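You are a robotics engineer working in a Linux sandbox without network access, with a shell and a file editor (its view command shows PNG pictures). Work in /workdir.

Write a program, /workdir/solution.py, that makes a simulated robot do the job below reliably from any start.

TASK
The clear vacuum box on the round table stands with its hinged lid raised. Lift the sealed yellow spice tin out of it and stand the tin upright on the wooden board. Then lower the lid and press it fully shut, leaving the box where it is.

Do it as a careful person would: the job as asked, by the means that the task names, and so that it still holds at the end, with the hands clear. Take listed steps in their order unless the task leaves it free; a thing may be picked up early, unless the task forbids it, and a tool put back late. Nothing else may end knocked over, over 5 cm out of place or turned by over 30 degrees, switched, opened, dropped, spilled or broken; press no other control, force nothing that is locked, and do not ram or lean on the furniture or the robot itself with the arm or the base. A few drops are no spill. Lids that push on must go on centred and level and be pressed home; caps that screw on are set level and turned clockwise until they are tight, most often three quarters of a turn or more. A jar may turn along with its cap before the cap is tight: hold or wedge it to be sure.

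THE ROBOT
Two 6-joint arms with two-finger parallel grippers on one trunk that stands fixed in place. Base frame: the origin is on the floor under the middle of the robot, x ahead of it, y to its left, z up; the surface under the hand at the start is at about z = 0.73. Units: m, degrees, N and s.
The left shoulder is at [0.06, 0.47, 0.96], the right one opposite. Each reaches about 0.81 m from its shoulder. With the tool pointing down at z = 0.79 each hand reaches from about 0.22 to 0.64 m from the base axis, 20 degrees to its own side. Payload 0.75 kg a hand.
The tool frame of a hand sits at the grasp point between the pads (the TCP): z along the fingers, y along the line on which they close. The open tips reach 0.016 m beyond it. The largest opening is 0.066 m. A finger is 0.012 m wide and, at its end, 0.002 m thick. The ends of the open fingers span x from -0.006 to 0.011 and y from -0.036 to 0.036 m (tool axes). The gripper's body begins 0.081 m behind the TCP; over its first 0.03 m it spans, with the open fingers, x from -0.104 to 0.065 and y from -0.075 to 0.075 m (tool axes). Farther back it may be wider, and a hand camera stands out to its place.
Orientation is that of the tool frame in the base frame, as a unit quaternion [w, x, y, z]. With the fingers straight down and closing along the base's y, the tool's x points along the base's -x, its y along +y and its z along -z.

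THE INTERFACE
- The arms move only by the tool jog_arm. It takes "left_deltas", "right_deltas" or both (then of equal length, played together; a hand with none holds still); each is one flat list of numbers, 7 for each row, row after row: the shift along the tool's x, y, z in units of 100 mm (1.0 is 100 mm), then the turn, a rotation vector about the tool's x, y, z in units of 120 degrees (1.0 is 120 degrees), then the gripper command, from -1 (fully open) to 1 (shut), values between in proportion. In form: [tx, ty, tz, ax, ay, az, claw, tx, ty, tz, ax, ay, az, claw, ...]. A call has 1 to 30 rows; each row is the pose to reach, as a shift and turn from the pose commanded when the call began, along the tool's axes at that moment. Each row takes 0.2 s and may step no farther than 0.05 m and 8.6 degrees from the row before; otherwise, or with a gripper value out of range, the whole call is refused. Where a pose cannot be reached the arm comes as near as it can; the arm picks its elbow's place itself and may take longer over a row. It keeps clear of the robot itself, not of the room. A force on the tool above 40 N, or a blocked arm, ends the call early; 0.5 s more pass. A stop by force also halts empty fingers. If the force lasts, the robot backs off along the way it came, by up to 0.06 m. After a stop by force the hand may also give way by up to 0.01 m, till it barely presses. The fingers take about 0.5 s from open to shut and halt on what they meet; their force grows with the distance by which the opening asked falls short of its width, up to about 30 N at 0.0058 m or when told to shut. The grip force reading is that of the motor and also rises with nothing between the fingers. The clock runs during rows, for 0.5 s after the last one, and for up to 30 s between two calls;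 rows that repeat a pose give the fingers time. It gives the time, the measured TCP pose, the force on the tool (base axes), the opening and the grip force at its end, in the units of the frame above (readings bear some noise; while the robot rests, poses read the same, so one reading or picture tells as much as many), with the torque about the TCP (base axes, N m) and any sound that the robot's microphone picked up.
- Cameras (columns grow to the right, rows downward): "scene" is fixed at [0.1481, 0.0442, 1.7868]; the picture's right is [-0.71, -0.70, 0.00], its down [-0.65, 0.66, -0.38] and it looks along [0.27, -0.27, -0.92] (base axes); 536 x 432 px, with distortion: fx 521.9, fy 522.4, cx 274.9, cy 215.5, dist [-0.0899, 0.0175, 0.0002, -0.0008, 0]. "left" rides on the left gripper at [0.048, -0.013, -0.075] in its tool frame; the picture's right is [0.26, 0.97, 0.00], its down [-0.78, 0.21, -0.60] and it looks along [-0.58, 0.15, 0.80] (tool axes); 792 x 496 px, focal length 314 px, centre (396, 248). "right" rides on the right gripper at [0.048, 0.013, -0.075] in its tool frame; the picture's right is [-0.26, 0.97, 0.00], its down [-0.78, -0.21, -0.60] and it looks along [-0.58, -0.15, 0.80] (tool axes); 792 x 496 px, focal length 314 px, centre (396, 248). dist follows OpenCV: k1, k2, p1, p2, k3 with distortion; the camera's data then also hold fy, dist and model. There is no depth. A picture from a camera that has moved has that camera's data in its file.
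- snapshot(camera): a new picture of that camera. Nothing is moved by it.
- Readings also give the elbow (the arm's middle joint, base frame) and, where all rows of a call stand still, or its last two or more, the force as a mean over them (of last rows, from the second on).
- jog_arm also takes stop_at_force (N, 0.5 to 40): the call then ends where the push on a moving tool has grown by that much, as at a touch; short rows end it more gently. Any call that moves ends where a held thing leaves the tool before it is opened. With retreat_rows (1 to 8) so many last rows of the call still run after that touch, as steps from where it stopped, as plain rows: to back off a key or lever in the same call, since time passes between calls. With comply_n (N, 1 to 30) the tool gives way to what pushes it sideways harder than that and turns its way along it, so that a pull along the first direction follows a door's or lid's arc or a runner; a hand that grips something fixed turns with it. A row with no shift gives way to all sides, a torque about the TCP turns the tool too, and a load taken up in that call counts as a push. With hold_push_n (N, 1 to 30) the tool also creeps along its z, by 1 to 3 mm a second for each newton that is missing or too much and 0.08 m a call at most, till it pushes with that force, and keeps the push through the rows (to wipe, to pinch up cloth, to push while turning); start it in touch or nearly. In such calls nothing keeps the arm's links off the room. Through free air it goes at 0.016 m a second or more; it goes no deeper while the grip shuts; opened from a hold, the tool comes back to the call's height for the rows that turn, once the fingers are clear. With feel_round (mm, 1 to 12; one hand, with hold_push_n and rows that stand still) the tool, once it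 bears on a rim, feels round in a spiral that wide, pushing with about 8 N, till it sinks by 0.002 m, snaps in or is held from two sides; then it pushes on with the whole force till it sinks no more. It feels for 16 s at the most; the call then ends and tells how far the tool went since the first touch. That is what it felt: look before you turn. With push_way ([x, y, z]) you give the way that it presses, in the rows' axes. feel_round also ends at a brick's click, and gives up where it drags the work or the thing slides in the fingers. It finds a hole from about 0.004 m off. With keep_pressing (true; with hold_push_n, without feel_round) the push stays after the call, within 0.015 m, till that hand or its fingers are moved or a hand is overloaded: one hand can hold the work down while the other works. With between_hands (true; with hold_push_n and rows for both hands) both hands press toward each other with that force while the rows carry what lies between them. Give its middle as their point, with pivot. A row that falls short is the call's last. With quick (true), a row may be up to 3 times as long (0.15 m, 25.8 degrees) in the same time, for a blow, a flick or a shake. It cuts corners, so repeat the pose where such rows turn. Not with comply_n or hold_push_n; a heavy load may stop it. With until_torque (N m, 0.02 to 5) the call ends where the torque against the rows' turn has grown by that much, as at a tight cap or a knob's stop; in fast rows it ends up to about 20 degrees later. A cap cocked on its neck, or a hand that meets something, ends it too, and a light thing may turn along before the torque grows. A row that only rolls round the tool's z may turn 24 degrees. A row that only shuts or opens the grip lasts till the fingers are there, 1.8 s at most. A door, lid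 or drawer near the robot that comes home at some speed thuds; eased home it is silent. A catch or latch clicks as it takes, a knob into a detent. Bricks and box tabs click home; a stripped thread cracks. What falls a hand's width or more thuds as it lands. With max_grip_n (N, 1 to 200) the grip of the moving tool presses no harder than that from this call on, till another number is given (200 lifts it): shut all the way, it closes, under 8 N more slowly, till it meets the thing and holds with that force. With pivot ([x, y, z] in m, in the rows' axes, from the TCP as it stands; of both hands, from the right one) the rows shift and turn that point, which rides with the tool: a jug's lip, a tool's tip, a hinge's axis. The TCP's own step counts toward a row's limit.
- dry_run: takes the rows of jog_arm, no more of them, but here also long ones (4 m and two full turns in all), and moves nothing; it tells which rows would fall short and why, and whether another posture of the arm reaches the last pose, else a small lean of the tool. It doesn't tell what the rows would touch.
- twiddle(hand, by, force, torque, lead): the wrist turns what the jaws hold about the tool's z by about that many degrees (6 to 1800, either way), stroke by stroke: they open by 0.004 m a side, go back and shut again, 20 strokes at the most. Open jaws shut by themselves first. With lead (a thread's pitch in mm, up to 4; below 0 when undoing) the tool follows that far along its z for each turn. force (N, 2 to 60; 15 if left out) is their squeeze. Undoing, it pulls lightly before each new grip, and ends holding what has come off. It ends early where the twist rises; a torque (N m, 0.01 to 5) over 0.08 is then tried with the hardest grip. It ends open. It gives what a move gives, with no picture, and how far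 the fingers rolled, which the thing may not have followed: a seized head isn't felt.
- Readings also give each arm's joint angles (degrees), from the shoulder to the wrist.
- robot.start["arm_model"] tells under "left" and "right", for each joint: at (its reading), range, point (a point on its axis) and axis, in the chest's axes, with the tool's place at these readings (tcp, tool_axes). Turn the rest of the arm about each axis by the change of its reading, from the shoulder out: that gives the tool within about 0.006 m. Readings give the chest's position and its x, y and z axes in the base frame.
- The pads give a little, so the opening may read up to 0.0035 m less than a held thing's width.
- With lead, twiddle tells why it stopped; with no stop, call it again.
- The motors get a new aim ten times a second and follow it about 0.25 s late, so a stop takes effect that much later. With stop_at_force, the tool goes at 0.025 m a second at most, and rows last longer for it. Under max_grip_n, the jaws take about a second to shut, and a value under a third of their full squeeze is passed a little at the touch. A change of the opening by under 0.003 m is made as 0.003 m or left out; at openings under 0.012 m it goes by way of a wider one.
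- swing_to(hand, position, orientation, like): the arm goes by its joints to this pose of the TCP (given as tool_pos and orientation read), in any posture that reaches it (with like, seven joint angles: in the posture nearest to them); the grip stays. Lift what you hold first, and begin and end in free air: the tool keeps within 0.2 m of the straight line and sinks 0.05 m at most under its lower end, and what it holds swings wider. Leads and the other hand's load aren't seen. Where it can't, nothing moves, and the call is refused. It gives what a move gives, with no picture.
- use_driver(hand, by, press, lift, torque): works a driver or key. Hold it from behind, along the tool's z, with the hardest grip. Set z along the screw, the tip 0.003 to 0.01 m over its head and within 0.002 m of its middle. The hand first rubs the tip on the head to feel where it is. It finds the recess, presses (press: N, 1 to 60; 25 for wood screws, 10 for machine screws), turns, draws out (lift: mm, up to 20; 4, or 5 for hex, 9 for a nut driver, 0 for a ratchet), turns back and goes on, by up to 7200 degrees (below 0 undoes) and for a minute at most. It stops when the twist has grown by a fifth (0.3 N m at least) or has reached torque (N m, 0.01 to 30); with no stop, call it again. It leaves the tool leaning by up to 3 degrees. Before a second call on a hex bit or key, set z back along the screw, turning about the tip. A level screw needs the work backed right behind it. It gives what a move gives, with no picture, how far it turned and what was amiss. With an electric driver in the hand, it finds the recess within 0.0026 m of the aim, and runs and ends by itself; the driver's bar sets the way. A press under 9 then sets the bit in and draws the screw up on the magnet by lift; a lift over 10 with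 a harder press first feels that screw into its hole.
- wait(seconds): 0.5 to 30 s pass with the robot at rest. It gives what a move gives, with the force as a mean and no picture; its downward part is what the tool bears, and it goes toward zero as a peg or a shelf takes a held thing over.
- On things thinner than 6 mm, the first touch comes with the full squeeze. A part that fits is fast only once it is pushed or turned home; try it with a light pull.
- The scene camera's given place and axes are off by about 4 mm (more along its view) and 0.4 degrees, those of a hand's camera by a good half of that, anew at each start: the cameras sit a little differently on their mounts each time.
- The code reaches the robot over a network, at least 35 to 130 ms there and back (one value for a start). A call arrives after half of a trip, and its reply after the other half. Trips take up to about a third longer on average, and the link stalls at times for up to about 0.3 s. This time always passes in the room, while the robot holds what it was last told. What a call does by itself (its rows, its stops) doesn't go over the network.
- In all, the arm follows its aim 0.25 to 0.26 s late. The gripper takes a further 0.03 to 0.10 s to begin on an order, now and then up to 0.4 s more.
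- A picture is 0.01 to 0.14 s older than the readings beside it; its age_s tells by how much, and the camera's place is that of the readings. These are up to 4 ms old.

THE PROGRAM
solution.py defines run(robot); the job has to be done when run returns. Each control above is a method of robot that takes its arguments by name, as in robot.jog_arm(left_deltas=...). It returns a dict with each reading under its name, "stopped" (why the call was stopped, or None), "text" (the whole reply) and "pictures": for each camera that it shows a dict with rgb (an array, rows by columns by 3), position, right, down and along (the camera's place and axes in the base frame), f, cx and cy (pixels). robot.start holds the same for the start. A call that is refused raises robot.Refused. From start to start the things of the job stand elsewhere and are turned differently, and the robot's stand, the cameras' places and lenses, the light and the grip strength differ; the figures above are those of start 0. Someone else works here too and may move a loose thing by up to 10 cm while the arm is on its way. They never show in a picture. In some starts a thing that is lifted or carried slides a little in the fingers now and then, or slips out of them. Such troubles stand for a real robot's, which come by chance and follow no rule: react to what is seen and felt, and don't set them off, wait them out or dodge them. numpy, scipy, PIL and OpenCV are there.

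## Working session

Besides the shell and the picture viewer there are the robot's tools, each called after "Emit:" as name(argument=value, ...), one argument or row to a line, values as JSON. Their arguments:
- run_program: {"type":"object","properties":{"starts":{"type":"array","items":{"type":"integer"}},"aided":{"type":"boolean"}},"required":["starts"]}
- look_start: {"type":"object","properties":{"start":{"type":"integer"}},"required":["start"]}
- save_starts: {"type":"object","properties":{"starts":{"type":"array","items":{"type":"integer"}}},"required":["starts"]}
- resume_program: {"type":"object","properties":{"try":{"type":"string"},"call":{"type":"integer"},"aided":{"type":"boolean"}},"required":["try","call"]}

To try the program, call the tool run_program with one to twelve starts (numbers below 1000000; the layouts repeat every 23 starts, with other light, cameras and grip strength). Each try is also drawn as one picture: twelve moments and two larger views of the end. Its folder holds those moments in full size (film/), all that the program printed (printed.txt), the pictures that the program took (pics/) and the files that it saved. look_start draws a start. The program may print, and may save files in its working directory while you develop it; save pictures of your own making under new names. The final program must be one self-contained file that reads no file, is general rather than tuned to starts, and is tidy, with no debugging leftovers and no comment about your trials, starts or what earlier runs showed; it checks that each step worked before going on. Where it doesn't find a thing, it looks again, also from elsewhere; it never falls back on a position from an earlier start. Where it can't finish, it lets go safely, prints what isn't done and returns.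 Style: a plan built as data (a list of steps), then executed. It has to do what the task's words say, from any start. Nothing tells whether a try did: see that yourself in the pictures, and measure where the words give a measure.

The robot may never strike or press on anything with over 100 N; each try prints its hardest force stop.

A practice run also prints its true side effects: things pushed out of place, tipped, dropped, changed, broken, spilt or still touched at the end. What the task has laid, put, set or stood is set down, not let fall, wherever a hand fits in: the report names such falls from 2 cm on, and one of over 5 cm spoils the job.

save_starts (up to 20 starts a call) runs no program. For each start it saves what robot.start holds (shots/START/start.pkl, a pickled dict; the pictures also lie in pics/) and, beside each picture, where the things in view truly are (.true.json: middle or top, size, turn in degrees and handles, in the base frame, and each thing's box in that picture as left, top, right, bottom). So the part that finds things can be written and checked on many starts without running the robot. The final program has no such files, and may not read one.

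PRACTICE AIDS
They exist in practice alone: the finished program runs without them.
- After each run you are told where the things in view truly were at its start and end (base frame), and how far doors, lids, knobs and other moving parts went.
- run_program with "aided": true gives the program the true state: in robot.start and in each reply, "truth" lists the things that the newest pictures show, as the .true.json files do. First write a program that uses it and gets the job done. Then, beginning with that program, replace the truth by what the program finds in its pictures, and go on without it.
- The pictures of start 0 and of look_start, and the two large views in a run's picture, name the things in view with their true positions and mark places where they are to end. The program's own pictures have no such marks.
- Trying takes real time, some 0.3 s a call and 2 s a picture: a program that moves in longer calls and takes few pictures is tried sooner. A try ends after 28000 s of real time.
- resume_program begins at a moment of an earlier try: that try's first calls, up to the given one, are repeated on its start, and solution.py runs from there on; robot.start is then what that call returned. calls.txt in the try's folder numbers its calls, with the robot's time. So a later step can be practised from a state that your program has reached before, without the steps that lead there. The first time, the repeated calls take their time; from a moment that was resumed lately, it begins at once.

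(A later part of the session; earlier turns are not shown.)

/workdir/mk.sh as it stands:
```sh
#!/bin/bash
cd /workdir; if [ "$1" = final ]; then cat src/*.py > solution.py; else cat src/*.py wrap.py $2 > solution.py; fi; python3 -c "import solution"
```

```bash
cd /workdir && cat src/e_job.py
```

```text
# ---------------------------------------------------------------- the steps

@dataclass
class Held:
    """The tin in a hand."""
    arm: Arm
    grip: Grip
    hold: np.ndarray

    def tin(self):
        tin = Tin(np.zeros(3), self.arm.axes @ self.hold.T)
        return replace(tin, middle=self.arm.position - self.grip.point(tin, self.arm.axes))


class Job:
    """What is known of the things, and the steps that act on them. A step that fails raises Trouble."""

    def __init__(self, robot):
        self.robot = robot
        self.arms = [Arm(robot, hand) for hand in HANDS]
        self.box = self.board = self.tin = self.held = self.table_view = None
        self.surveyed = self.tin_placed = self.lid_latched = False

    def planner(self):
        return TinPlanner(self.arms, self.box, self.board)

    def free_spots(self):
        """Bare places on the table where the tin can wait: between box and board, or a little behind."""
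        between = self.board.foot - self.box.foot
        behind = np.cross(between, UP) / norm(between)
        behind *= np.sign(behind @ self.box.foot)
        spots = [self.box.foot + share * between + depth * behind
                 for share in np.arange(0.3, 1, 0.05) for depth in np.arange(0, 0.15, 0.02)]
        view, chosen = self.table_view, []
        bare = np.float32(norm(np.moveaxis(view.tints[:2], 0, -1)) < 0.2)
        for spot in sorted(spots, key=lambda spot: norm(spot[:2] - [0.33, 0])):
            if (min(block.distance(spot + 0.03 * UP) for block in self.box.parts().values()) > 0.09
                    and self.board.inset(spot) < -0.05 and all(norm(spot - other) > 0.06 for other in chosen)
                    and view.sample(bare, view.project(spot + shifts(0.035, 0.005))).mean() > 0.95):
                chosen.append(spot)
        return chosen[:3]

    # Moving about

    def travel(self, arm, posture):
        arm.withdraw()
        spheres, blocks = hand_spheres(arm.opening), [UNSEEN, PLATFORM]
        if self.box:
            blocks = [replace(TABLE, origin=0.02 * UP), PLATFORM, *self.box.solids().values()]
        if self.held and self.held.arm is arm:
            load = (self.held.tin().rims(0.008) - arm.position) @ arm.axes
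            spheres = np.r_[spheres, np.c_[load, np.full(len(load), 0.01)]]
        elif self.tin:
            blocks.append(self.tin.block())
        arm.follow(plan_route(arm, posture, spheres, blocks))

    def park(self, arm):
        if np.abs(arm.now - arm.parked).max() > 5:
            self.travel(arm, arm.parked)

    # Looking

    def views(self):
        """Views of the table: the scene camera's, then those of each hand from near and from farther out."""
        yield self.table_view
        yield scene_view(self.robot, self.arms)
        for arm, other in (self.arms, self.arms[::-1]):
            self.park(other)
            arm.open()
            for x, tilt in ((0.27, -10), (0.42, 15)):
                self.travel(arm, arm.joints(np.array([x, -0.12 * arm.side, 1.07]), tool_axes(0, tilt)))
                yield hand_view(arm)

    def search(self, name, finder, least):
        for view in self.views():
            rating, thing = finder(view)
            if rating > least:
                return thing
        raise Trouble(f"the {name} is not to be seen")

    def survey(self):
        """Find the box, the board and the tin."""
        for arm in self.arms:
            arm.forget_shift()
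        self.table_view = scene_view(self.robot, self.arms)
        first = self.tin is None
        lid_angles = {90} if first else {0, AJAR, 90, self.box.lid_angle}
        self.box = self.search("box", lambda view: find_box(view, lid_angles), 0.45)
        self.board = self.search("board", lambda view: find_board(view, self.board), 0.45 if first else 0.2)
        self.tin = self.tin_in_tub() if first else self.locate_tin()
        self.tin_placed = self.tin.tilt < 25 and self.board.inset(self.tin.middle) > Tin.RADIUS - 0.008
        self.lid_latched &= self.box.lid_angle < AJAR
        self.surveyed = True

    def tin_in_tub(self):
        """A stand-in for a tin in the tub, till a hand has looked in from near."""
        return Tin.resting(self.box.foot + Box.FLOOR * UP)

    def locate_tin(self):
        try:
            tin = self.search("tin", lambda view: search_tin(view, self.box, self.tin.middle), 0.62)
        except Trouble:
            if self.tin_placed:
                raise
            return self.tin_in_tub()
        return self.tin_in_tub() if self.box.holds(tin.middle) else tin

    def blame(self, arm, message):
        """Give up a posture that did not work out, and have everything looked at anew."""
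        arm.shunned.append(arm.now)
        self.surveyed = False
        raise Trouble(message)

    def register(self, arm, view):
        """Correct the view and the arm's readings by how the box appears."""
        rating, motion = register(view, self.box, arm.position, POSE_DOUBT)
        if rating < 0.42:
            self.blame(arm, "the box is not seen where it was")
        view.move(motion)
        arm.correct(motion)

    def sight_tin(self, arm, view, wide):
        """Bring the tin's place up to date; a wide look also finds it moved or fallen."""
        rating, tin = follow_tin(view, self.tin, 0.012)
        if wide:
            spot = self.box.foot if self.box.holds(self.tin.middle) else self.tin.middle
            rating, tin = best([(rating + 0.02, tin), find_tin(view, spot, 0.06)])
        if rating < 0.55:
            self.blame(arm, "the tin is not seen where it was")
        self.tin = tin

    def sight_board(self, view, tin):
        view.cover(tin.rims(), int(view.pixels(tin.middle, 0.004)))
        return find_board(view, self.board)

    # The tin

    def station(self, transfer, distance):
        """The pose that far back along the fingers from the grip, on the tin as it was last seen."""
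        axes = swing(transfer.start.axis, self.tin.axis) @ transfer.axes
        return transfer.grip.point(self.tin, axes) - distance * axes[:, 2], axes

    def miss(self, transfer, distance):
        """The way to that station, in the tool's axes."""
        return (self.station(transfer, distance)[0] - transfer.arm.position) @ transfer.arm.axes

    def check_plan(self, transfer, play):
        """A tin that has moved by more than that play must still suit the planned grip."""
        planner = self.planner()
        tin = planner.settled(self.tin)
        hold = tin.axes.T @ self.station(transfer, 0)[1]
        cost = planner.hold_costs(transfer.arm, transfer.grip, tin, hold[None])[0]
        moved = norm(tin.middle - transfer.start.middle) > play
        if tin.axis @ transfer.start.axis < 0.9 or moved and cost > 1.2 * transfer.cost + 0.2:
            raise Trouble("the tin is not as it was planned for")

    def look_at_tin(self, transfer):
        arm = transfer.arm
        self.travel(arm, arm.joints(*self.station(transfer, LOOK)))
        arm.open()
        view = hand_view(arm)
        if self.box.holds(self.tin.middle):
            self.register(arm, view)
        self.sight_tin(arm, view, True)
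        self.check_plan(transfer, 0.003)

    def line_up(self, transfer):
        """Go in along the fingers, looking at the tin at every stop, till they are just short of it."""
        arm = transfer.arm
        for distance, opening in ((HOVER, FULL_OPENING), (0.035, transfer.grip.opening)):
            arm.open(opening)
            arm.way_out = (distance - HOVER - 0.015) * transfer.axes[:, 2]
            for tolerance in (0.002, 0.0025, 0.003, 0.004):
                arm.glide(*self.station(transfer, distance), 0.002)
                self.sight_tin(arm, hand_view(arm), distance == HOVER)
                self.check_plan(transfer, 0.008)
                if norm(self.miss(transfer, distance) * [0.5, 1, 0.5]) < tolerance:
                    break
            else:
                self.blame(arm, "the fingers do not line up with the tin")

    def close_in(self, transfer):
        """Feel the way in, till the tin is between the fingers."""
        arm = transfer.arm
        arm.way_out = -(HOVER + 0.015) * transfer.axes[:, 2]
        for _ in range(2):
            blocked = arm.creep(*self.station(transfer, 0), arm.axes[:, 2], 0.008)
            self.sight_tin(arm, hand_view(arm), False)
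            if blocked or norm(self.miss(transfer, 0)) < 0.003:
                break
        if norm(self.miss(transfer, 0)) > 0.008:
            self.blame(arm, "the fingers do not get round the tin")

    def grip(self, transfer):
        arm = transfer.arm
        arm.set_grip(SHUT)
        self.held = Held(arm, transfer.grip, self.tin.axes.T @ arm.axes)
        self.tin_placed = False
        self.check_hold()
        arm.way_out = self.planner().lift_of(self.tin)

    def holding(self):
        """Whether the fingers are as far apart as the tin is wide."""
        return self.held and abs(self.held.arm.opening - 2 * Tin.RADIUS + 0.002) < 0.006

    def check_hold(self):
        if not self.holding():
            raise Trouble("the tin is not in the fingers")

    def lift(self, arm):
        arm.withdraw()
        self.check_hold()

    def draw(self, arm, goal):
        """Raise the tin a little and bring it over its goal in the tub."""
        position, axes = arm.position, arm.axes
        way = (goal.middle - self.held.tin().middle) * [1, 1, 0]
        for share in (0.1, 1):
            arm.glide(position + share * way + 0.01 * UP, axes)
            self.check_hold()
        arm.way_out = self.planner().lift_of(goal)

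    def board_moved(self, view):
        """Whether the view plainly shows the board elsewhere; if so, take note of where."""
        share, board = self.sight_board(view, self.held.tin())
        moved = share > 0.2 and norm(board.foot - self.board.foot) > 0.025
        if moved:
            self.board = board
        return moved

    def carry(self, arm, goal, on_board):
        """Bring the tin to just over its goal, and follow the board if that is moved meanwhile."""
        cost, axes = self.planner().put(arm, self.held.grip, self.held.hold, goal)
        if cost > COST_LIMIT:
            raise Trouble("the tin's place is out of reach")
        offset = self.held.grip.point(goal, axes) - self.board.foot
        self.travel(arm, arm.joints(self.board.foot + offset + 0.08 * UP, axes))
        self.check_hold()
        if on_board and self.board_moved(scene_view(self.robot, self.arms)):
            raise Trouble("the board has moved")
        for height in (0.05, 0.024):
            if on_board:
                self.board_moved(hand_view(arm))
            arm.glide(self.board.foot + offset + height * UP, axes, 0.003)
            arm.way_out = 0.05 * UP
            self.check_hold()

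    def lower(self, arm):
        """Go down in small steps till the tin bears the arm."""
        depth = self.held.tin().rims()[:, 2].min() - TABLE_Z + 0.025
        if not arm.creep(arm.position - depth * UP, arm.axes, -UP, 0.004):
            raise Trouble("the tin meets nothing to stand on")
        self.check_hold()

    def release(self, arm, goal):
        held, self.held = self.held, None
        self.tin = replace(goal, middle=held.tin().middle)
        arm.way_out = -HOVER * arm.axes[:, 2]
        arm.open(held.grip.opening)
        arm.withdraw()

    def check_tin(self, arm, goal, on_board):
        """See whether the tin rests as it should."""
        arm.glide(arm.position - (LOOK - HOVER) * arm.axes[:, 2], arm.axes)
        view = hand_view(arm)
        self.sight_tin(arm, view, True)
        if self.tin.axis @ goal.axis < 0.9:
            raise Trouble("the tin does not rest as it was put")
        if on_board:
            inset = self.sight_board(view, self.tin)[1].inset(self.tin.middle)
            self.tin_placed = self.tin.tilt < 10 and inset > Tin.RADIUS - 0.003
            if not self.tin_placed:
                self.blame(arm, "the tin does not stand fully on the board")

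    def recover(self):
        """After trouble: if the tin has left the fingers, open them and have it looked for."""
        if self.held and not self.holding():
            arm, self.tin = self.held.arm, self.held.tin()
            self.held, self.surveyed = None, False
            arm.way_out = max(TABLE_Z + 0.16 - arm.position[2], 0.01) * UP
            arm.open()

    # The lid

    def sight_lid(self, push):
        arm, expected = push.arm, self.box.lid_angle
        self.travel(arm, arm.joints(push.lookout(self.box), push.axes))
        arm.open()
        view = hand_view(arm)
        box = self.box
        self.box = replace(box, lid_angle=read_lid(view, box, arm.position))
        self.register(arm, view)
        if abs(self.box.lid_angle - expected) > 12:
            raise Trouble("the lid is not as it was planned for")

    def push_lid(self, push):
        """Get the shut fingertips behind the lid and lead it down along its arc, but not yet onto its catch."""
        arm, axes = push.arm, push.axes
        arm.set_grip(SHUT)
        over, behind = push.way_in(self.box)
        self.travel(arm, arm.joints(over, axes))
        arm.way_out, arm.heard_click = 0.05 * UP, False
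        arm.glide(behind, axes, 0.003)
        last = max(push.angle, 6)
        arc = [push.touching(self.box, angle) for angle in np.linspace(max(self.box.lid_angle, last), last, 16)]
        self.box = replace(self.box, lid_angle=last)
        arm.follow(arm.joints(np.array(arc), axes), 0.01, free=False)

    def press_lid(self, push):
        """Press ever harder till the catch clicks."""
        arm, home = push.arm, push.touching(self.box, 0)
        for depth in np.arange(-0.008, 0.056, 0.004):
            try:
                arm.press(home - depth * UP, push.axes)
            except Stopped:
                break
            if arm.heard_click:
                break
        self.box = replace(self.box, lid_angle=0)
        self.lid_latched, self.surveyed = arm.heard_click, False
        if not self.lid_latched:
            self.blame(arm, "the lid's catch has not clicked")


# ---------------------------------------------------------------- the plan

MOST_PLANS = 24


def parking(job, but=None):
    return [(f"park the {arm.hand} arm", job.park, arm) for arm in job.arms if arm is not but]


def putting(job, arm, goal):
    on_board = job.board.inset(goal.middle) > 0
    if job.box.holds(goal.middle):
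        plan = [("draw the tin away from the tub's walls", job.draw, arm, goal)]
    else:
        plan = [("lift the tin", job.lift, arm), ("carry the tin", job.carry, arm, goal, on_board)]
    return plan + [("set the tin down", job.lower, arm),
                   ("let go of the tin", job.release, arm, goal),
                   ("check the tin", job.check_tin, arm, goal, on_board)]


def tin_plan(job):
    plan = []
    for transfer in job.planner().transfers(job.tin, job.free_spots()):
        plan += parking(job, but=transfer.arm)
        plan += [("look at the tin", job.look_at_tin, transfer),
                 ("line up with the tin", job.line_up, transfer),
                 ("close in on the tin", job.close_in, transfer),
                 ("grip the tin", job.grip, transfer)]
        plan += putting(job, transfer.arm, transfer.goal)
    return plan


def held_plan(job):
    """Put the held tin on the board or, if that is out of reach, on a free spot."""
    planner, held = job.planner(), job.held
    attitudes = [(0, 0)] + [(heading, 90) for heading in range(0, 360, 45)]
    goals = planner.board_goals() + [(Tin.resting(spot, *attitude), 0.6 + attitude[1] / 300)
                                     for spot in job.free_spots() for attitude in attitudes]
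    _, goal = best((-planner.put(held.arm, held.grip, held.hold, goal)[0] - extra, goal) for goal, extra in goals)
    return putting(job, held.arm, goal)


def lid_plan(job):
    plan, box, others = [], job.box, [job.tin.block()]
    if box.lid_angle > AJAR + 15:
        push = plan_lid_push(job.arms, box, LID_SPOTS, AJAR, others)
        plan += parking(job, but=push.arm)
        plan += [("look at the lid", job.sight_lid, push), ("swing the lid down", job.push_lid, push)]
        box = replace(box, lid_angle=AJAR)
    push = plan_lid_push(job.arms, box, [TAB], 0, others)
    plan += parking(job, but=push.arm)
    return plan + [("look at the lid", job.sight_lid, push),
                   ("lower the lid", job.push_lid, push),
                   ("press the lid home", job.press_lid, push)]


def build_plan(job):
    """The next steps, as far as they can be planned from what is known: (name, action, arguments...)."""
    if job.held:
        return held_plan(job)
    if not job.surveyed:
        return parking(job) + [("survey the table", job.survey)]
    if not job.tin_placed:
        return tin_plan(job)
    if not job.lid_latched:
        return lid_plan(job)
    return []


def wind_up_plan(job):
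    """Leave things safe when the job cannot be finished."""
    plan = []
    if job.held:
        plan += [("set the tin down", job.lower, job.held.arm),
                 ("let go of the tin", job.release, job.held.arm, job.held.tin())]
    return plan + parking(job)


def execute(plan):
    for name, action, *arguments in plan:
        try:
            action(*arguments)
        except Trouble as trouble:
            raise Trouble(f"{name}: {trouble}") from trouble


def run(robot):
    job = Job(robot)
    for arm in job.arms:
        arm.anchor()
    for _ in range(MOST_PLANS):
        try:
            job.recover()
            plan = build_plan(job)
            if not plan:
                print("The tin stands on the board and the lid is shut.")
                return
            execute(plan)
        except (Trouble, robot.Refused) as trouble:
            print(f"Planning anew after: {trouble}")
    for step in wind_up_plan(job):
        try:
            execute([step])
        except (Trouble, robot.Refused) as trouble:
            print(f"Could not {trouble}")
    for done, what in ((job.tin_placed, "the tin does not stand on the board"), (job.lid_latched, "the lid is not shut")):
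        if not done:
            print(f"Not done: {what}.")
```

```bash
cd /workdir && cat src/c_see.py
```

```text
# ---------------------------------------------------------------- pictures

# Colours are taken as logarithms of ratios, which do not depend on how bright the light is.
CLOTH = np.array([0.38, 0.25])              # the table cloth's red over green, and green over blue, roughly
PALE, COOL = (-1, 1, 0), (-1.3, 0, 0.6)     # weights on red, green and blue that mark the box, and the fingers
NUDGE = 0.001                               # a second point this far along an edge gives the edge's direction


@dataclass
class Motion:
    """A turn about a pivot, then a shift."""
    pivot: np.ndarray
    axes: np.ndarray
    shift: np.ndarray

    @classmethod
    def of(cls, pivot, amounts):
        """From a rotation vector and a shift, six numbers in all."""
        return cls(pivot, rotation_matrix(amounts[:3]), amounts[3:])

    @property
    def amounts(self):
        return np.r_[rotation_vector(self.axes), self.shift]

    def point(self, points):
        return (points - self.pivot) @ self.axes.T + self.pivot + self.shift

    def inverse(self):
        return Motion(self.pivot + self.shift, self.axes.T, -self.shift)


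class View:
    """A picture and its camera. Outlines are arrays of (point, point just beyond) pairs."""

    def __init__(self, picture):
        self.position = np.array(picture["position"])
        self.axes = np.array([picture["right"], picture["down"], picture["along"]]).T
        self.focal = np.array([picture["f"], picture.get("fy", picture["f"])])
        self.centre = np.array([picture["cx"], picture["cy"]])
        self.distortion = np.array(picture.get("dist", np.zeros(5)), float)
        self.log = np.log(picture["rgb"].astype(np.float32) + 8)
        self.open = np.ones(self.log.shape[:2], np.float32)     # 0 where the view is blocked
        self.shades, self.fields = {}, {}

    def move(self, motion):
        self.position, self.axes = motion.point(self.position), motion.axes @ self.axes

    def project(self, points):
        local = (points - self.position) @ self.axes
        depth = np.maximum(local[..., 2], 0.005)
        x, y = local[..., 0] / depth, local[..., 1] / depth
        k1, k2, p1, p2, k3 = self.distortion
        r2 = np.minimum(x * x + y * y, 2)
        gain = 1 + r2 * (k1 + r2 * (k2 + r2 * k3))
        return np.stack([x * gain + 2 * p1 * x * y + p2 * (r2 + 2 * x * x),
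                         y * gain + 2 * p2 * x * y + p1 * (r2 + 2 * y * y)], -1) * self.focal + self.centre

    def pixels(self, point, length):
        """How many pixels that length covers at the point."""
        return length * self.focal[0] / max((point - self.position) @ self.axes[:, 2], 0.02)

    @staticmethod
    def sample(image, pixels):
        flat = pixels.reshape(-1, pixels.shape[-2], 2).astype(np.float32)
        return cv2.remap(image, flat, None, cv2.INTER_LINEAR).reshape(pixels.shape[:-1] + image.shape[2:])

    def flatten(self, image, height, cell=0.005):
        """The image laid out on a level plane in front of the robot, and the points of that plane."""
        x, y = np.meshgrid(np.arange(0.1, 0.95, cell), np.arange(-0.7, 0.7, cell))
        points = np.stack([x, y, np.full_like(x, height)], -1)
        return self.sample(image, self.project(points)), points

    def cover(self, points, margin):
        """Mark what lies behind the hull of these points as hidden."""
        hull = cv2.convexHull(self.project(points).round().astype(np.int32))
        cv2.fillConvexPoly(self.open, hull, 0)
        cv2.polylines(self.open, [hull], True, 0, 2 * margin + 1)

    def shade(self, weights, blur):
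        """The picture's colours mixed with these weights; with None, all three."""
        if (weights, blur) not in self.shades:
            image = self.log if weights is None else self.log @ np.float32(weights)
            self.shades[weights, blur] = cv2.GaussianBlur(image, (0, 0), blur)
        return self.shades[weights, blur]

    @cached_property
    def tints(self):
        """By how much each pixel is redder, warmer and lighter than the table cloth."""
        red, green, blue = np.moveaxis(self.shade(None, 1.2), -1, 0)
        image = np.dstack([red - green, green - blue, green])
        flat, points = self.flatten(np.dstack([image, self.open]), TABLE_Z)
        near = norm(points[..., :2] - [0.45, -0.1]) < 0.3
        cloth = flat[near & (flat[..., 3] > 0.99) & (norm(flat[..., :2] - CLOTH) < 0.16), :3]
        usual = np.median(cloth, 0) if len(cloth) > 50 else np.r_[CLOTH, np.median(green)]
        return np.moveaxis(image - np.float32(usual), -1, 0)

    @cached_property
    def yellow(self):
        red, warm, _ = self.tints
        return ramp(warm - np.clip(0.33 + 1.1 * red, 0.05, 0.42), 0, 0.15) * ramp(red, -0.45, -0.37)

    def edges(self, weights, blur, contrast):
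        """The way the shade rises at each pixel; with None for weights, the doubled angle of any edge."""
        key = weights, blur, contrast
        if key not in self.fields:
            dx, dy = (cv2.Sobel(self.shade(weights, blur), cv2.CV_32F, *order) * (2.5 * blur / 8)
                      for order in ((1, 0), (0, 1)))
            if weights is None:
                field = np.dstack([(dx * dx - dy * dy).mean(2), 2 * (dx * dy).mean(2)])
                field = cv2.GaussianBlur(field, (0, 0), blur)
                self.fields[key] = field / (norm(field)[..., None] + contrast ** 2)
            else:
                self.fields[key] = np.dstack([dx, dy]) / np.sqrt(dx * dx + dy * dy + contrast ** 2)[..., None]
        return self.fields[key]

    def trace(self, outline):
        """An outline's pixels and its unit normals there, pointing inwards."""
        pixels = self.project(outline)
        along = pixels[..., 1, :] - pixels[..., 0, :]
        along /= norm(along)[..., None] + 1e-9
        return pixels[..., 0, :], np.stack([along[..., 1], -along[..., 0]], -1)

    def rate(self, outlines, weights, blur, contrast=0.08):
        """How well each outline follows edges in the picture, up to 1.

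        With colour weights, that shade must be higher inside; with None, any edge counts.
        """
        pixels, normals = self.trace(outlines)
        field, seen = self.sample(self.edges(weights, blur, contrast), pixels), self.sample(self.open, pixels)
        x, y = normals[..., 0], normals[..., 1]
        if weights is None:
            match = field[..., 0] * (x * x - y * y) + field[..., 1] * 2 * x * y
        else:
            match = (field[..., 0] * x + field[..., 1] * y) ** 3
        return (match * seen).sum(-1) / np.maximum(seen.sum(-1), 0.5 * seen.shape[-1])

    def fit(self, outline, weights, pivot, doubt, spans, start=(0,) * 6):
        """The rigid motion about the pivot that lays the outline on the edges within each span of pixels.

        `doubt` gives the expected size of the three turns and three shifts; 0 holds one fixed.
        """
        x = np.array(start, float)
        for span in spans:
            image = self.shade(weights, max(0.8, round(span / 6, 1)))
            pixels, normals = self.trace(Motion.of(pivot, x * doubt).point(outline))
            offsets = np.linspace(-span, span, 41)
            probes = pixels[:, None] + offsets[:, None] * normals[:, None]
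            rise = np.gradient(self.sample(image, probes), axis=1)
            rise = norm(rise) if weights is None else np.maximum(rise, 0)
            rise = rise * (1 - 0.5 * (offsets / span) ** 2)
            peak = rise.argmax(1)
            strength = rise.max(1) * (self.sample(self.open, probes).min(1) > 0.99) * (peak % 40 > 0)
            if np.count_nonzero(strength) < 12:
                break
            trust = np.sqrt(np.minimum(strength / np.median(strength[strength > 0]), 1))
            found = probes[np.arange(len(peak)), peak]

            def misses(x):
                miss = ((self.project(Motion.of(pivot, x * doubt).point(outline[:, 0])) - found) * normals).sum(-1)
                return np.r_[trust * np.arcsinh(miss / (0.2 * span)) * 0.7, x]

            x = least_squares(misses, x, loss="soft_l1", max_nfev=12).x
        return Motion.of(pivot, x * doubt)

    def blobs(self, image, height, size, count):
        """Spots on the table over which the image has, at that height, its strongest patches of that size."""
        flat, points = self.flatten(image * self.open, TABLE_Z + height)
        sigma = size / 0.005 / 3
        response = cv2.GaussianBlur(flat, (0, 0), sigma) - 0.7 * cv2.GaussianBlur(flat, (0, 0), 2.5 * sigma)
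        peaks = (response == cv2.dilate(response, np.ones((int(2 * sigma) + 1,) * 2))) & (response > 0.02)
        return points[peaks][np.argsort(-response[peaks])[:count]] - height * UP


def edge(first, second, spacing):
    """Outline of a straight edge."""
    length = norm(second - first)
    count = max(int(length / spacing), 1)
    points = first + ((np.arange(count) + 0.5) / count)[:, None] * (second - first)
    return np.stack([points, points + (second - first) * NUDGE / length], 1)


def shifts(reach, step):
    """Level shifts on a grid."""
    ticks = np.arange(-reach, reach + step / 2, step)
    return np.array([(x, y, 0) for x in ticks for y in ticks])


def best(rated, count=None):
    """Of tuples that begin with a rating, the best one, or a list of so many."""
    ranked = sorted(rated, key=lambda entry: -entry[0])
    return ranked[:count] if count else (ranked or [(0, None)])[0]


# ---------------------------------------------------------------- the cameras

# In the tool frame: the hull of a finger from its pad outwards, and the open tips as the left camera sees them.
FINGER_HULL = np.array([(0.01, 0, 0.017), (-0.001, -0.001, 0.017), (0.022, 0.026, -0.04), (0.028, 0, -0.045),
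                        (-0.017, 0, -0.045), (-0.017, 0.028, -0.045), (-0.02, 0.005, -0.075), (0.015, 0.03, -0.065)])
FINGER_EDGES = np.array([
    [(0.0139, -0.0469, -0.01), (0.0092, -0.0331, 0.016), (0, -0.0325, 0.016), (-0.0054, -0.0335, -0.018)],
    [(-0.0091, 0.0335, -0.0151), (-0.0007, 0.0328, 0.016), (0.0084, 0.0336, 0.016), (0.0122, 0.0464, -0.007)]])


def scene_view(robot, arms):
    """A new view of the scene camera, with the arms and their platform hidden."""
    view = View(robot.snapshot(camera="scene")["pictures"]["scene"])
    view.cover(PLATFORM.corners(), 3)
    cube = np.array(list(product((-1, 1), repeat=3))) * 0.85
    for arm in arms:
        elbow, wrist, position, axes = arm.chain(arm.now)
        for ends in ((arm.shoulder, elbow), (elbow, wrist), (wrist, position - 0.1 * axes[:, 2])):
            view.cover((np.array(ends)[:, None] + 0.04 * cube).reshape(-1, 3), 2)
        for *centre, radius in hand_spheres(arm.opening):
            view.cover(position + axes @ centre + (radius + 0.012) * cube, 2)
    return view


def finger_outline(arm):
    """The edges that the hand's camera sees at the tips of the open fingers."""
    chains = arm.position + (FINGER_EDGES * [1, -arm.side, 1]) @ arm.axes.T
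    outline = np.concatenate([edge(a, b, 0.0012) for chain in chains for a, b in zip(chain, chain[1:])])
    return outline if arm.side > 0 else outline[:, ::-1]


def hand_view(arm):
    """A new view of the hand's camera, set right on its mount by the fingertips, with those hidden."""
    arm.take_readings(arm.robot.wait(seconds=0.5))
    view = View(arm.robot.snapshot(camera=arm.hand)["pictures"][arm.hand])
    view.move(Motion(arm.position - arm.shift, arm.twist, arm.shift))
    if arm.opening > FULL_OPENING - 0.001:
        outline = finger_outline(arm)
        error = view.fit(outline, COOL, view.position, (0.2, 0.2, 0.2, 0.003, 0.003, 0.003), (16, 10, 5, 3))
        rating = view.rate(error.point(outline), COOL, 1.5)
        if rating > arm.mount_rating:
            arm.mount_error, arm.mount_rating = (error.point(arm.position) - arm.position) @ arm.axes, rating
    view.position = view.position - arm.axes @ arm.mount_error
    for side in (1, -1):
        finger = (FINGER_HULL + [0, arm.opening / 2, 0]) * [1, side, 1]
        view.cover(arm.position + finger @ arm.axes.T, 4)
    return view


# ---------------------------------------------------------------- finding the box

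POSE_DOUBT = np.array([3, 3, 3, 0.009, 0.009, 0.005])   # how far a hand may be turned and shifted against the box


def box_outline(view, box, spacing, rounding=0.002):
    """Outline of the box's large parts taken together, as the camera sees them."""
    cores = [replace(part, low=np.add(part.low, rounding), high=np.subtract(part.high, rounding)).corners()
             for name, part in box.parts().items() if name not in ("pump", "key")]
    rings = [core[cv2.convexHull(view.project(core).astype(np.float32), clockwise=True, returnPoints=False)[:, 0]]
             for core in cores]
    pieces = []
    for ring in (ring for ring in rings if len(ring) > 2):
        outline = np.concatenate([edge(a, b, spacing) for a, b in zip(ring, np.roll(ring, -1, 0))])
        outward = np.cross(outline[:, 0] - view.position, outline[:, 1] - outline[:, 0])
        outline += (rounding * outward / norm(outward)[:, None])[:, None]
        free = (outline[:, 0] - view.position) @ view.axes[:, 2] > 0.04
        for other in rings:
            if other is not ring:
                polygon = view.project(other).astype(np.float32)
                near = -view.pixels(outline[0, 0], 2 * rounding)
                free &= [cv2.pointPolygonTest(polygon, pixel, True) < near for pixel in view.project(outline[:, 0])]
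        pieces.append(outline[free])
    return np.concatenate(pieces)


def find_box(view, lid_angles):
    """The box, anywhere on the table and with its lid at one of these angles, and its rating."""
    red, _, light = view.tints
    grid, rough, fine = shifts(0.072, 0.012), [], []
    for spot in view.blobs(ramp(-red, 0, 0.3) * (light > -0.05), 0.08, 0.18, 3):
        blur = round(view.pixels(spot, 0.006), 1)
        for heading, angle in product(range(-180, 180, 12), lid_angles):
            ratings = view.rate(box_outline(view, Box(spot, heading, angle), 0.02) + grid[:, None, None], PALE, blur)
            rough.append((ratings.max(), Box(spot + grid[ratings.argmax()], heading, angle), blur))
    for _, box, blur in best(rough, 5 * len(lid_angles)):
        for span in (3.3 * blur, 1.3 * blur):
            motion = view.fit(box_outline(view, box, 0.008), PALE, box.foot, (0, 0, 10, 0.02, 0.02, 0),
                              (span, 0.7 * span))
            box = replace(box, foot=motion.point(box.foot), heading=box.heading + motion.amounts[2])
        fine.append((view.rate(box_outline(view, box, 0.008), PALE, blur / 2), box))
    return best(fine)


def register(view, box, pivot, doubt):
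    """How well the box fits the view, and the motion of the camera that this takes."""
    def rate(outlines, blur):
        return (view.rate(outlines, PALE, blur) + view.rate(outlines, None, blur)) / 2

    draws = np.random.default_rng(0).normal(size=(5000, 6))
    turns, moves = rotation_matrix((draws * doubt)[:, :3]), (draws * doubt)[:, None, None, 3:]
    outlines = (box_outline(view, box, 0.008) - pivot) @ transposed(turns)[:, None] + pivot + moves
    rough = rate(outlines, 4) - 0.003 * norm(draws) ** 2
    outline, fine = box_outline(view, box, 0.003), []
    for draw in draws[np.argsort(-rough)[:6]]:
        motion = view.fit(outline, PALE, pivot, doubt, (14, 10, 7, 4), draw)
        fine.append((rate(motion.point(outline), 2) - 0.002 * norm(motion.amounts / doubt) ** 2, motion.inverse()))
    return best(fine)


def read_lid(view, box, pivot):
    """The lid's angle; other angles than the expected one are tried only if that fits poorly."""
    def rated(angles):
        return [(register(view, replace(box, lid_angle=angle), pivot, POSE_DOUBT)[0], angle) for angle in angles]

    ratings = rated([box.lid_angle])
    if ratings[0][0] < 0.72:
        ratings += rated(range(0, 91, 15))
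        ratings += rated(np.clip(best(ratings)[1] + np.array([-5, 5]), 0, 90))
    return best(ratings)[1]


# ---------------------------------------------------------------- finding the board

def find_board(view, expected=None, cell=0.003):
    """The share of the board that is seen as wood, and the board; what is hidden is taken to lie as expected."""
    red, warm, _ = view.tints
    shown = view.open * (1 - view.yellow)
    wood = shown * ramp(warm, 0.06, 0.17) * ramp(red, -0.12, -0.04)
    flat, points = view.flatten(np.dstack([wood, shown]), TABLE_Z + Board.HEIGHT, cell)
    ticks = np.arange(-42, 43) * cell
    offsets = np.stack(np.broadcast_arrays(ticks, ticks[:, None], 0), -1)
    first, surprise = 0, 0
    if expected:
        way = norm(points[..., :2] - expected.foot[:2])
        first, surprise = expected.heading, 0.8 * way + (way > 0.12)
    options = []
    for angle in np.arange(-90, 90, 3.0):
        inset = Board(np.zeros(3), first + angle).inset(offsets)
        inside, around = ramp(inset, -cell / 2, cell / 2), (inset < -0.008) & (inset > -0.025)
        shares = cv2.filter2D(flat[..., 0], -1, 2 * inside - around) - cv2.filter2D(flat[..., 1], -1, inside)
        shares /= inside.sum()
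        merits = shares - surprise - (0.001 * abs(angle) if expected else 0)
        peak = np.unravel_index(merits.argmax(), merits.shape)
        options.append((merits[peak], shares[peak], Board(points[peak] - Board.HEIGHT * UP, first + angle)))
    return best(options)[1:]


# ---------------------------------------------------------------- finding the tin

# How the tin can come to rest other than standing: heading, tilt, and how much more evidence that needs.
FALLEN = [(0, 180, 0.1)] + [(heading, tilt, odds) for tilt, odds in ((90, 0.03), (55, 0.12), (125, 0.12))
                            for heading in range(0, 360, 15)]
SUPPORT_Z = TABLE_Z + 0.006     # within a few millimetres of the table, the tub's floor and the board


def tin_outline(view, tin, spacing):
    """The rims and flanks of the tin that the camera sees."""
    half = tin.HEIGHT / 2
    x, y, level = (view.position - tin.middle) @ tin.axes
    front, shoulder = np.arctan2(y, x), np.arccos(min(tin.RADIUS / np.hypot(x, y), 1))
    slant = np.sin(shoulder) * np.hypot(x, y) / norm([x, y, level]) + 0.01
    pieces = [edge(*tin.points(front + side, [-half, half]), spacing / slant) for side in (shoulder, -shoulder)]
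    for height, whole in ((half, level > half), (-half, level < -half), (half - tin.CAP, False)):
        arc, density = (np.pi, 1) if whole else (shoulder, min(3 * slant, 1))
        angles = front + np.arange(-arc, arc, spacing / tin.RADIUS / density)
        pieces.append(tin.points(angles[:, None] + [0, NUDGE / tin.RADIUS], height))
    return np.concatenate(pieces)


def tin_paint(view, tin):
    """Visible points on the tin, their shares of its picture, and their paint: 1 yellow, 0 label, -1 cap."""
    angle, height = np.meshgrid(np.arange(14) * np.pi / 7, np.arange(-0.03, 0.035, 0.01))
    points, normals = tin.points(angle, height), tin.points(angle, 0, 1) - tin.middle
    paint = np.broadcast_to(np.array([1, 0, 0, 0, 1, 1, -1])[:, None], angle.shape)
    for end in (1, -1):
        points = np.r_[points, tin.points(angle[:2], end * tin.HEIGHT / 2, [[0.012], [0.021]])]
        normals = np.r_[normals, np.broadcast_to(0.65 * end * tin.axis, (2, 14, 3))]
        paint = np.r_[paint, np.full((2, 14), -end)]
    sight = view.position - points
    shares = (normals * sight).sum(-1) / norm(sight) / 30
    return points[shares > 0], shares[shares > 0], paint[shares > 0]


def slide_tin(view, tin, grid, spacing, softness):
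    """Rating and tin at the shift of the grid where its edges and its paint fit the view best."""
    blur = max(round(view.pixels(tin.middle, softness), 1), 0.8)
    ratings = view.rate(tin_outline(view, tin, spacing) + grid[:, None, None], None, blur, 0.03)
    points, shares, paint = tin_paint(view, tin)
    pixels = view.project(points + grid[:, None])
    fits = view.sample(view.yellow, pixels) * np.where(paint < 0, -1, 1) - 0.25 * (paint > 0)
    ratings += (view.sample(view.open, pixels) * fits) @ shares
    return ratings.max(), replace(tin, middle=tin.middle + grid[ratings.argmax()])


def follow_tin(view, tin, reach):
    """The tin, within that reach of where it was and turned little, and its rating."""
    grid = np.concatenate([shifts(reach, 0.002) + height * UP for height in (-0.008, -0.004, 0, 0.004, 0.008)])
    _, tin = slide_tin(view, tin, grid, 0.007, 0.0011)
    unit, turns = max(view.pixels(tin.middle, 0.0011), 0.8), 3 if tin.tilt < 1 else 8
    for spans in ((5 * unit, 4 * unit), (3 * unit, 1.5 * unit + 1)):
        motion = view.fit(tin_outline(view, tin, 0.002), None, tin.middle, (turns,) * 3 + (0.004,) * 3, spans)
        tin = Tin(motion.point(tin.middle), motion.axes @ tin.axes)
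    rating, _ = slide_tin(view, tin, np.zeros((1, 3)), 0.003, 0.00055)
    return rating, tin if tin.tilt > 8 else Tin(tin.middle + 0.025 * (tin.axis - UP), np.eye(3))


def find_tin(view, spot, reach):
    """The tin, standing or fallen within reach of that spot, and its rating."""
    def guess(heading, tilt, odds):
        tin = Tin.resting(np.r_[spot[:2], SUPPORT_Z], heading, tilt)
        rating, tin = slide_tin(view, tin, shifts(reach, 0.005 if tilt % 180 else 0.0025), 0.007, 0.0014)
        return rating - odds, tin, odds

    options = []
    for _, tin, odds in [guess(0, 0, 0), *best([guess(*attitude) for attitude in FALLEN], 4)]:
        rating, tin = follow_tin(view, tin, 0.006)
        options.append((rating - odds, tin))
    return best(options)


def search_tin(view, box, last):
    """The tin, in the tub, at its last place or wherever there is yellow; nearer to that place it rates higher."""
    patches = view.blobs(view.yellow * ramp(view.tints[1], 0.3, 0.5), 0.03, 0.05, 3)
    finds = [find_tin(view, box.foot, 0.06)] + [find_tin(view, spot, 0.04) for spot in (last, *patches)]
    return best((rating + np.interp(norm((tin.middle - last)[:2]), (0.02, 0.04, 0.15, 0.75), (0.1, 0, 0, -0.3)), tin)
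                for rating, tin in finds)
```

```bash
cd /workdir && cat wrap.py x_drop.py lg.sh ed.py env.py show.py; cat t30.py t33.py; ls runs
```

```text
# ======== development wrapper
import pickle, time as _time, traceback
np.set_printoptions(precision=4,suppress=True,linewidth=200)
import builtins as _b
_TXT=[]
def print(*a):
    line=' '.join(str(x) for x in a); _TXT.append(line)
    if not line.startswith((' ','STEP')): _b.print(line)
_LOG=[]; _S={'step':'start','truth':{},'n':0}
def _mm(x): return np.round(np.asarray(x)*1000,1).tolist()
def _truth(r):
    if r.get('truth'):
        for t in r['truth']: _S['truth'][t['name']]=t
_send=Arm.send
def send(self,aims):
    try: _send(self,aims)
    except Stopped as e:
        print('   STOPPED',e); raise
    finally:
        r=self.reply; h=[l for l in r['text'].split('\n') if l.startswith('heard')]
        print(f"    t={r['clock']:.1f} {self.hand} at {_mm(self.position)} F {self.force.round().tolist()} o {self.opening*1000:.1f} g {r[self.hand+'_gripper_force']} slack {self.slack(self.now):.0f}",*h)
Arm.send=send
_press=Arm.press
def press(self,p,a):
    _press(self,p,a); print(f'      lag {_mm(self.position-p)}')
Arm.press=press
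_hv=hand_view
def hand_view(arm):
    v=_hv(arm); r=_S['snap']; _truth(r); _S['n']+=1; job=_S['job']
    _LOG.append(dict(n=_S['n'],step=_S['step'],cam=arm.hand,pic=r['pictures'][arm.hand],truth=r.get('truth'),pose=(arm.position-arm.shift,arm.twist.T@arm.axes),opening=arm.opening,shift=arm.shift,twist=arm.twist,mount=arm.mount_error,
        box=job.box and dict(job.box.__dict__),board=job.board and dict(job.board.__dict__),tin=(job.held.tin() if job.held else job.tin) and dict((job.held.tin() if job.held else job.tin).__dict__),held=bool(job.held)))
    t=[t for t in r.get('truth') or [] if t['name']=='spice tin']
    print(f"   view {_S['n']} mount {arm.mount_rating:.2f} {_mm(arm.mount_error)}",*[(x['centre'],x['tilt']) for x in t]); return v
_sv=scene_view
def scene_view(robot,arms):
    v=_sv(robot,arms); r=_S['snap']; _truth(r); _S['n']+=1
    _LOG.append(dict(n=_S['n'],step=_S['step'],cam='scene',pic=r['pictures']['scene'],truth=r.get('truth'),open=v.open>.5))
    t=[t for t in r.get('truth') or [] if t['name']=='spice tin']
    print(f"   scene {_S['n']}",*[(x['centre'],x['tilt']) for x in t]); return v
def _wrap(name,fmt):
    f=globals()[name]
    def g(*a,**k):
        t=_time.time(); r=f(*a,**k); print(f'   {name}:',fmt(r,*a),f'({_time.time()-t:.1f}s)'); return r
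    globals()[name]=g
def _thing(r,*a):
    x=r[1]
    if x is None: return 'none'
    if isinstance(x,Tin): return f'{r[0]:.2f} {_mm(x.middle)} {x.axes[:,2].round(2).tolist()}'
    return f'{r[0]:.2f} {_mm(x.foot[:2])} {x.heading:.1f}'
for _n in ('find_box','find_board','search_tin'):
    if _n in globals(): _wrap(_n,_thing)
_wrap('register',lambda r,v,b,p,d:f'{b.lid_angle} {r[0]:.2f} shift {_mm(r[1].point(p)-p)} turn {rotation_vector(r[1].axes).round(1).tolist()}')
_wrap('read_lid',lambda r,*a:f"{r} true {_S['truth'].get('vacuum box lid',{}).get('now')}")
def _d(A):
    z=A[:,2]; return f"hd {(np.degrees(np.arctan2(z[1],z[0]))-_S['job'].box.heading+180)%360-180:.0f} tilt {np.degrees(np.arccos(-z[2])):.0f} lean {np.degrees(np.arcsin(A[2,1])):.0f} xz {A[2,0]:.2f}"
_tr=TinPlanner.transfers
def transfers(self,tin,spots):
    t=_time.time(); print(f'   planning for tin in box frame {_mm((tin.middle-self.box.foot)@self.box.axes)} axis {(tin.axis@self.box.axes).round(2)}, {len(spots)} spots'); r=_tr(self,tin,spots)
    print('   transfers',[(x.arm.hand,x.grip.depth,x.grip.pad[::2],round(float(x.cost),2),_d(x.axes),_mm(x.goal.middle),round(x.goal.tilt)) for x in r],f'({_time.time()-t:.1f}s)'); return r
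TinPlanner.transfers=transfers
_bs=best
_st=Job.sight_tin
def sight_tin(self,arm,view,wide):
    global best
    top=[]
    def spy(r,c=None):
        x=_bs(r,c); top.append(x); return x
    best=spy
    try: _st(self,arm,view,wide)
    finally:
        best=_bs; print('   tin',_thing((top[-1][0] if wide else follow_tin(view,self.tin,0.002)[0],top[-1][1] if wide else self.tin)))
Job.sight_tin=sight_tin
_wrap('plan_lid_push',lambda r,*a:f'{r.arm.hand} {r.spot} {_d(r.axes)}')
_wrap('plan_route',lambda r,arm,*a:f'{norm(np.diff(arm.pose(r)[0],axis=0)).sum():.2f} m, joints {np.abs(np.diff(r,axis=0)).sum(0).round()}, z {arm.pose(r)[0][:,2].min():.3f}..{arm.pose(r)[0][:,2].max():.3f}')
_miss=Job.miss
def miss(self,t,d):
    m=_miss(self,t,d); print(f'      miss at {d}: {_mm(m)}'); return m
Job.miss=miss
_execute=execute
def execute(plan):
    for s in plan:
        _S['step']=s[0]; print('STEP',s[0]); _execute([s])
_init=Job.__init__
def init(self,robot): _init(self,robot); _S['job']=self
Job.__init__=init
_run=run
def run(robot):
    class P:
        def __getattr__(s,k): return getattr(robot,k)
        def snapshot(s,camera): _S['snap']=robot.snapshot(camera=camera); return _S['snap']
    try: _run(P())
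    except Exception: print(traceback.format_exc())
    open('log.txt','w').write('\n'.join(_TXT)+'\n')
    pickle.dump(_LOG,open('data.pkl','wb'))

# ======== development only: topple the tin once
_lift=Job.lift
def lift(self,arm):
    _lift(self,arm)
    if _S.get('dropped'): return
    _S['dropped']=True
    rng=np.random.default_rng(int(abs(self.box.foot[0])*1e6))
    h=self.held; P=self.planner()
    if WHERE=='tub': spot=self.box.foot+self.box.axes@[-0.012,rng.uniform(-.025,.025),0]; z=.73+.076+.045
    else: spot=self.box.foot+rng.uniform(.55,.7)*(self.board.foot-self.box.foot)+[.04,-.02,0]; z=.73+.06
    opts=[]
    for hd in range(0,360,15):
        for sp in range(0,360,10):
            g=Tin(np.r_[spot[:2],z],turn('z',hd)@turn('y',TILT)@turn('z',sp)); ax=g.axes@h.hold; q=arm.joints(h.grip.point(g,ax),ax)
            if arm.slack(q)>8 and ax[2,2]<-.3 and arm.clearance(q,hand_spheres(.066),P.blocks)>.012: opts.append(q)
    q=opts[rng.integers(len(opts))]
    self.travel(arm,q); arm.open(); self.robot.wait(seconds=1.5)
    raise Trouble('DEV drop')
Job.lift=lift
#!/bin/bash
cut -c1-200 /workdir/runs/$1/log.txt | grep -v '^    t=\|lag\|plan_route\|STEP park' | sed 's/mount [^(]*//; s/; the commanded.*//'
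def sub(f,a,b):
    f='/workdir/src/'+{'a':'a_geo','b':'b_arm','c':'c_see','d':'d_plan','e':'e_job'}[f]+'.py'
    s=open(f).read(); assert s.count(a)==1,(f,a,s.count(a)); open(f,'w').write(s.replace(a,b))
def between(f,a,b,new):
    f='/workdir/src/'+{'a':'a_geo','b':'b_arm','c':'c_see','d':'d_plan','e':'e_job'}[f]+'.py'
    s=open(f).read(); assert s.count(a)==1,(a,s.count(a)); i=s.index(a); j=s.index(b,i); open(f,'w').write(s[:i]+new+s[j:])
import os
for f in ('a_geo','b_arm','c_see','d_plan','e_job'): exec(open(f'/workdir/src/{f}.py').read())
import pickle,json,time,glob,sys
from mont import mont
from dev import load
np.set_printoptions(precision=4,suppress=True,linewidth=170)
class FakeRobot:
    def __init__(s,start): s.start=start
def truth(th):
    l=th['vacuum box lid']; a=np.array(l['axis']); a/=norm(a); b=np.cross(a,UP); bd=th['cheese board']
    return Box(np.r_[(np.array(l['pivot'])-.075*b)[:2],.73],np.degrees(np.arctan2(b[1],b[0]))),Board(np.r_[bd['centre'][:2],.73],bd['yaw'])
def draw(pic,view,outs,sc=1,crop=None):
    im=(255*(pic['rgb'][...,::-1]/255.)**.7).astype('uint8'); im=cv2.resize(im,None,fx=sc,fy=sc,interpolation=cv2.INTER_CUBIC)
    m=cv2.resize(view.open,None,fx=sc,fy=sc)<.5; im[m]=im[m]*[1,.8,.8]+[30*0,0,0]
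    for o,col in zip(outs,[(0,255,0),(0,0,255),(255,255,0),(255,0,255)]):
        px,n=view.trace(o)
        for p,d in zip(px,n):
            if np.abs(p).max()<3000:
                q=((p+.5)*sc-.5); cv2.line(im,tuple((q*16).astype(int)),tuple(((q-d*3)*16).astype(int)),col,1,cv2.LINE_AA,4)
    if crop is not None:
        c=view.project(crop[0])*sc; im=cv2.getRectSubPix(im,(crop[1],crop[1]),(float(c[0]),float(c[1])))
    return im
class FakeArm:
    def __init__(s,hand,pose,opening=.066): s.hand=hand; s.side=-1 if hand=='left' else 1; s.position,s.axes=pose; s.opening=opening
def pic_of(path):
    p=json.load(open(path+'.json')); p['rgb']=cv2.imread(path+'.png')[...,::-1].copy(); return p
def arm_of(p,hand):
    sd=1 if hand=='right' else -1
    C=np.array([[-.26*sd,.97,0],[-.78,-.21*sd,-.6],[-.58,-.15*sd,.8]]).T
    u,_,vt=np.linalg.svd(np.array([p['right'],p['down'],p['along']]).T@C.T); R=u@vt
    return FakeArm(hand,(np.array(p['position'])-R@[.048,.013*sd,-.075],R))

class Replay(Arm):
    def __init__(s,hand):
        s.hand=hand; s.side=-1 if hand=='left' else 1; s.robot=s; s.shift=np.zeros(3); s.twist=np.eye(3); s.mount_error=np.zeros(3); s.mount_rating=.8
    def put(s,pic,pose,opening=.066):
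        h=s.hand; s.heard_click=False; s.r={'text':'','pictures':{h:pic},h+'_joint angles':np.zeros(7),h+'_tool_pos':pose[0],h+'_orientation':np.roll(Rotation.from_matrix(pose[1]).as_quat(),1),h+'_ft_force':np.zeros(3),h+'_opening':opening}
    def snapshot(s,camera): return s.r
    def wait(s,seconds): return s.r
def board_outline(b):
    c=b.block().corners()[[1,3,7,5]]; return np.concatenate([edge(p,q,.005) for p,q in zip(c,np.roll(c,-1,0))])
exec(open('env.py').read())
def view_of(d):
    if d['cam']=='scene':
        v=View(d['pic']); v.open*=d.get('open',1); return v,None
    a=Replay(d['cam']); a.shift,a.twist,a.mount_error,a.mount_rating=d['shift'],d['twist'],d['mount'],2; a.put(d['pic'],d['pose'],d['opening'])
    return hand_view(a),a
def board_outline(b):
    c=b.block().corners()[[1,3,7,5]]; return np.concatenate([edge(p,q,.005) for p,q in zip(c,np.roll(c,-1,0))])
def runlog(r): return {d['n']:d for d in pickle.load(open(glob.glob(f'runs/{r}')[0]+'/data.pkl','rb'))}
if __name__=='__main__':
    D=runlog(sys.argv[1]); ims=[]
    for n in map(int,sys.argv[2:]):
        d=D[n]; v,a=view_of(d); o=[]
        if d.get('box'): o=[box_outline(v,Box(**d['box']),.005),board_outline(Board(**d['board']))]
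        if d.get('tin'): o.append(tin_outline(v,Tin(**d['tin']),.005))
        im=draw(d['pic'],v,o); cv2.putText(im,f"{n} {d['step']}",(5,20),0,.6,(255,255,255),2); ims.append(im)
    mont(ims,2 if len(ims)<5 else 3,scale=1 if len(ims)<5 else .7)
exec(open('env.py').read())
def desc(A,B): 
    z=A[:,2]; return f'hd {(np.degrees(np.arctan2(z[1],z[0]))-B.heading+180)%360-180:.0f} tilt {np.degrees(np.arccos(-z[2])):.0f} lean {np.degrees(np.arcsin(A[2,1])):.0f} xz {A[2,0]:.2f}'
class R(FakeRobot):
    def snapshot(s,camera): return s.start
def job_of(i):
    s,th=load(i); B,D=truth(th); j=Job(R(s))
    for a in j.arms: a.now=a.parked
    j.table_view=scene_view(j.robot,[Arm(j.robot,h) for h in HANDS]); j.box,j.board=B,D; j.tin=Tin.resting(B.foot+.006*UP)
    return j
if __name__=='__main__':
  for i in range(23):
    j=job_of(i); B,D,arms=j.box,j.board,j.arms; t=time.time()
    sp=j.free_spots()
    T=j.planner().transfers(j.tin,sp); t1=time.time()
    print(i,B.foot[:2],len(sp),[(x.arm.hand,x.grip.depth,round(float(x.cost),2),desc(x.axes,B)) for x in T],f'{t1-t:.1f}s')
    o=[Tin.resting(D.foot+.012*UP).block()]; print('    ',end=' ')
    for b,sp,an in ((B,LID_SPOTS,AJAR),(replace(B,lid_angle=AJAR),[TAB],0)):
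        L=plan_lid_push(arms,b,sp,an,o)
        print('|',L.arm.hand,L.spot,f'{replace(L,axes=L.axes[None]).costs(b,o)[0]:.2f}',desc(L.axes,B),end=' ')
    print(f'{time.time()-t1:.1f}s')
exec(open('t30.py').read().split("if __name__")[0])
def room(P,x):
    arm=x.arm; p=x.grip.point(x.start,x.axes); q=arm.joints(p,x.axes)
    return 1000*min(arm.clearance(q,hand_spheres(o),P.blocks) for o in (x.grip.opening,.052))
def report(j,tin,tag):
    B,D=j.box,j.board; t=time.time(); P=j.planner()
    b=D.foot-B.foot; bh=np.cross(b,UP)/norm(b); bh*=np.sign(bh@B.foot)
    sp=j.free_spots() or [B.foot+.62*b+.06*bh]
    try:
        T=P.transfers(tin,sp)
        print(tag,[('HOP' if B.holds(x.goal.middle) else 'relay' if len(T)>1 else 'go',x.arm.hand,x.grip.depth,x.grip.pad[::2],round(float(x.cost),2),f'room {room(P,x):.1f}',desc(x.axes,B)) for x in T[:1]],f'{time.time()-t:.0f}s',flush=True)
    except Trouble as e: print(tag,'NONE',f'{time.time()-t:.0f}s',flush=True)
if __name__=='__main__':
  for i in map(int,sys.argv[1:]):
    j=job_of(i); B=j.box
    for x,y in [(37,54),(37,-54),(-37,54),(-37,-54),(37,0),(-37,0),(0,54),(0,-54),(30,47),(30,-47),(-30,47),(-37,-42)]:
        report(j,Tin.resting(B.foot+B.axes@[x/1000,y/1000,.006]),f'{i} {x:3d} {y:3d}')
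003_start0
004_start0
005_start8
006_start0
006_start3
006_start8
007_start0
007_start1
007_start13
008_start17
008_start21
008_start22
008_start35
008_start6
008_start8
009_start13
010_start13
011_start0
011_start1
011_start10
011_start35
011_start6
011_start8
012_start11
012_start14
012_start15
012_start16
012_start18
012_start19
012_start2
012_start20
012_start4
012_start5
012_start7
012_start9
013_start10
013_start11
013_start14
013_start5
013_start7
013_start8
014_start10
014_start12
014_start14
014_start17
014_start3
014_start8
015_start0
015_start1
015_start13
015_start19
015_start20
015_start21
```

```bash
cd /workdir && ./mk.sh final && wc -l solution.py && tail -5 solution.py
```

```text
1562 solution.py
        except (Trouble, robot.Refused) as trouble:
            print(f"Could not {trouble}")
    for done, what in ((job.tin_placed, "the tin does not stand on the board"), (job.lid_latched, "the lid is not shut")):
        if not done:
            print(f"Not done: {what}.")
```

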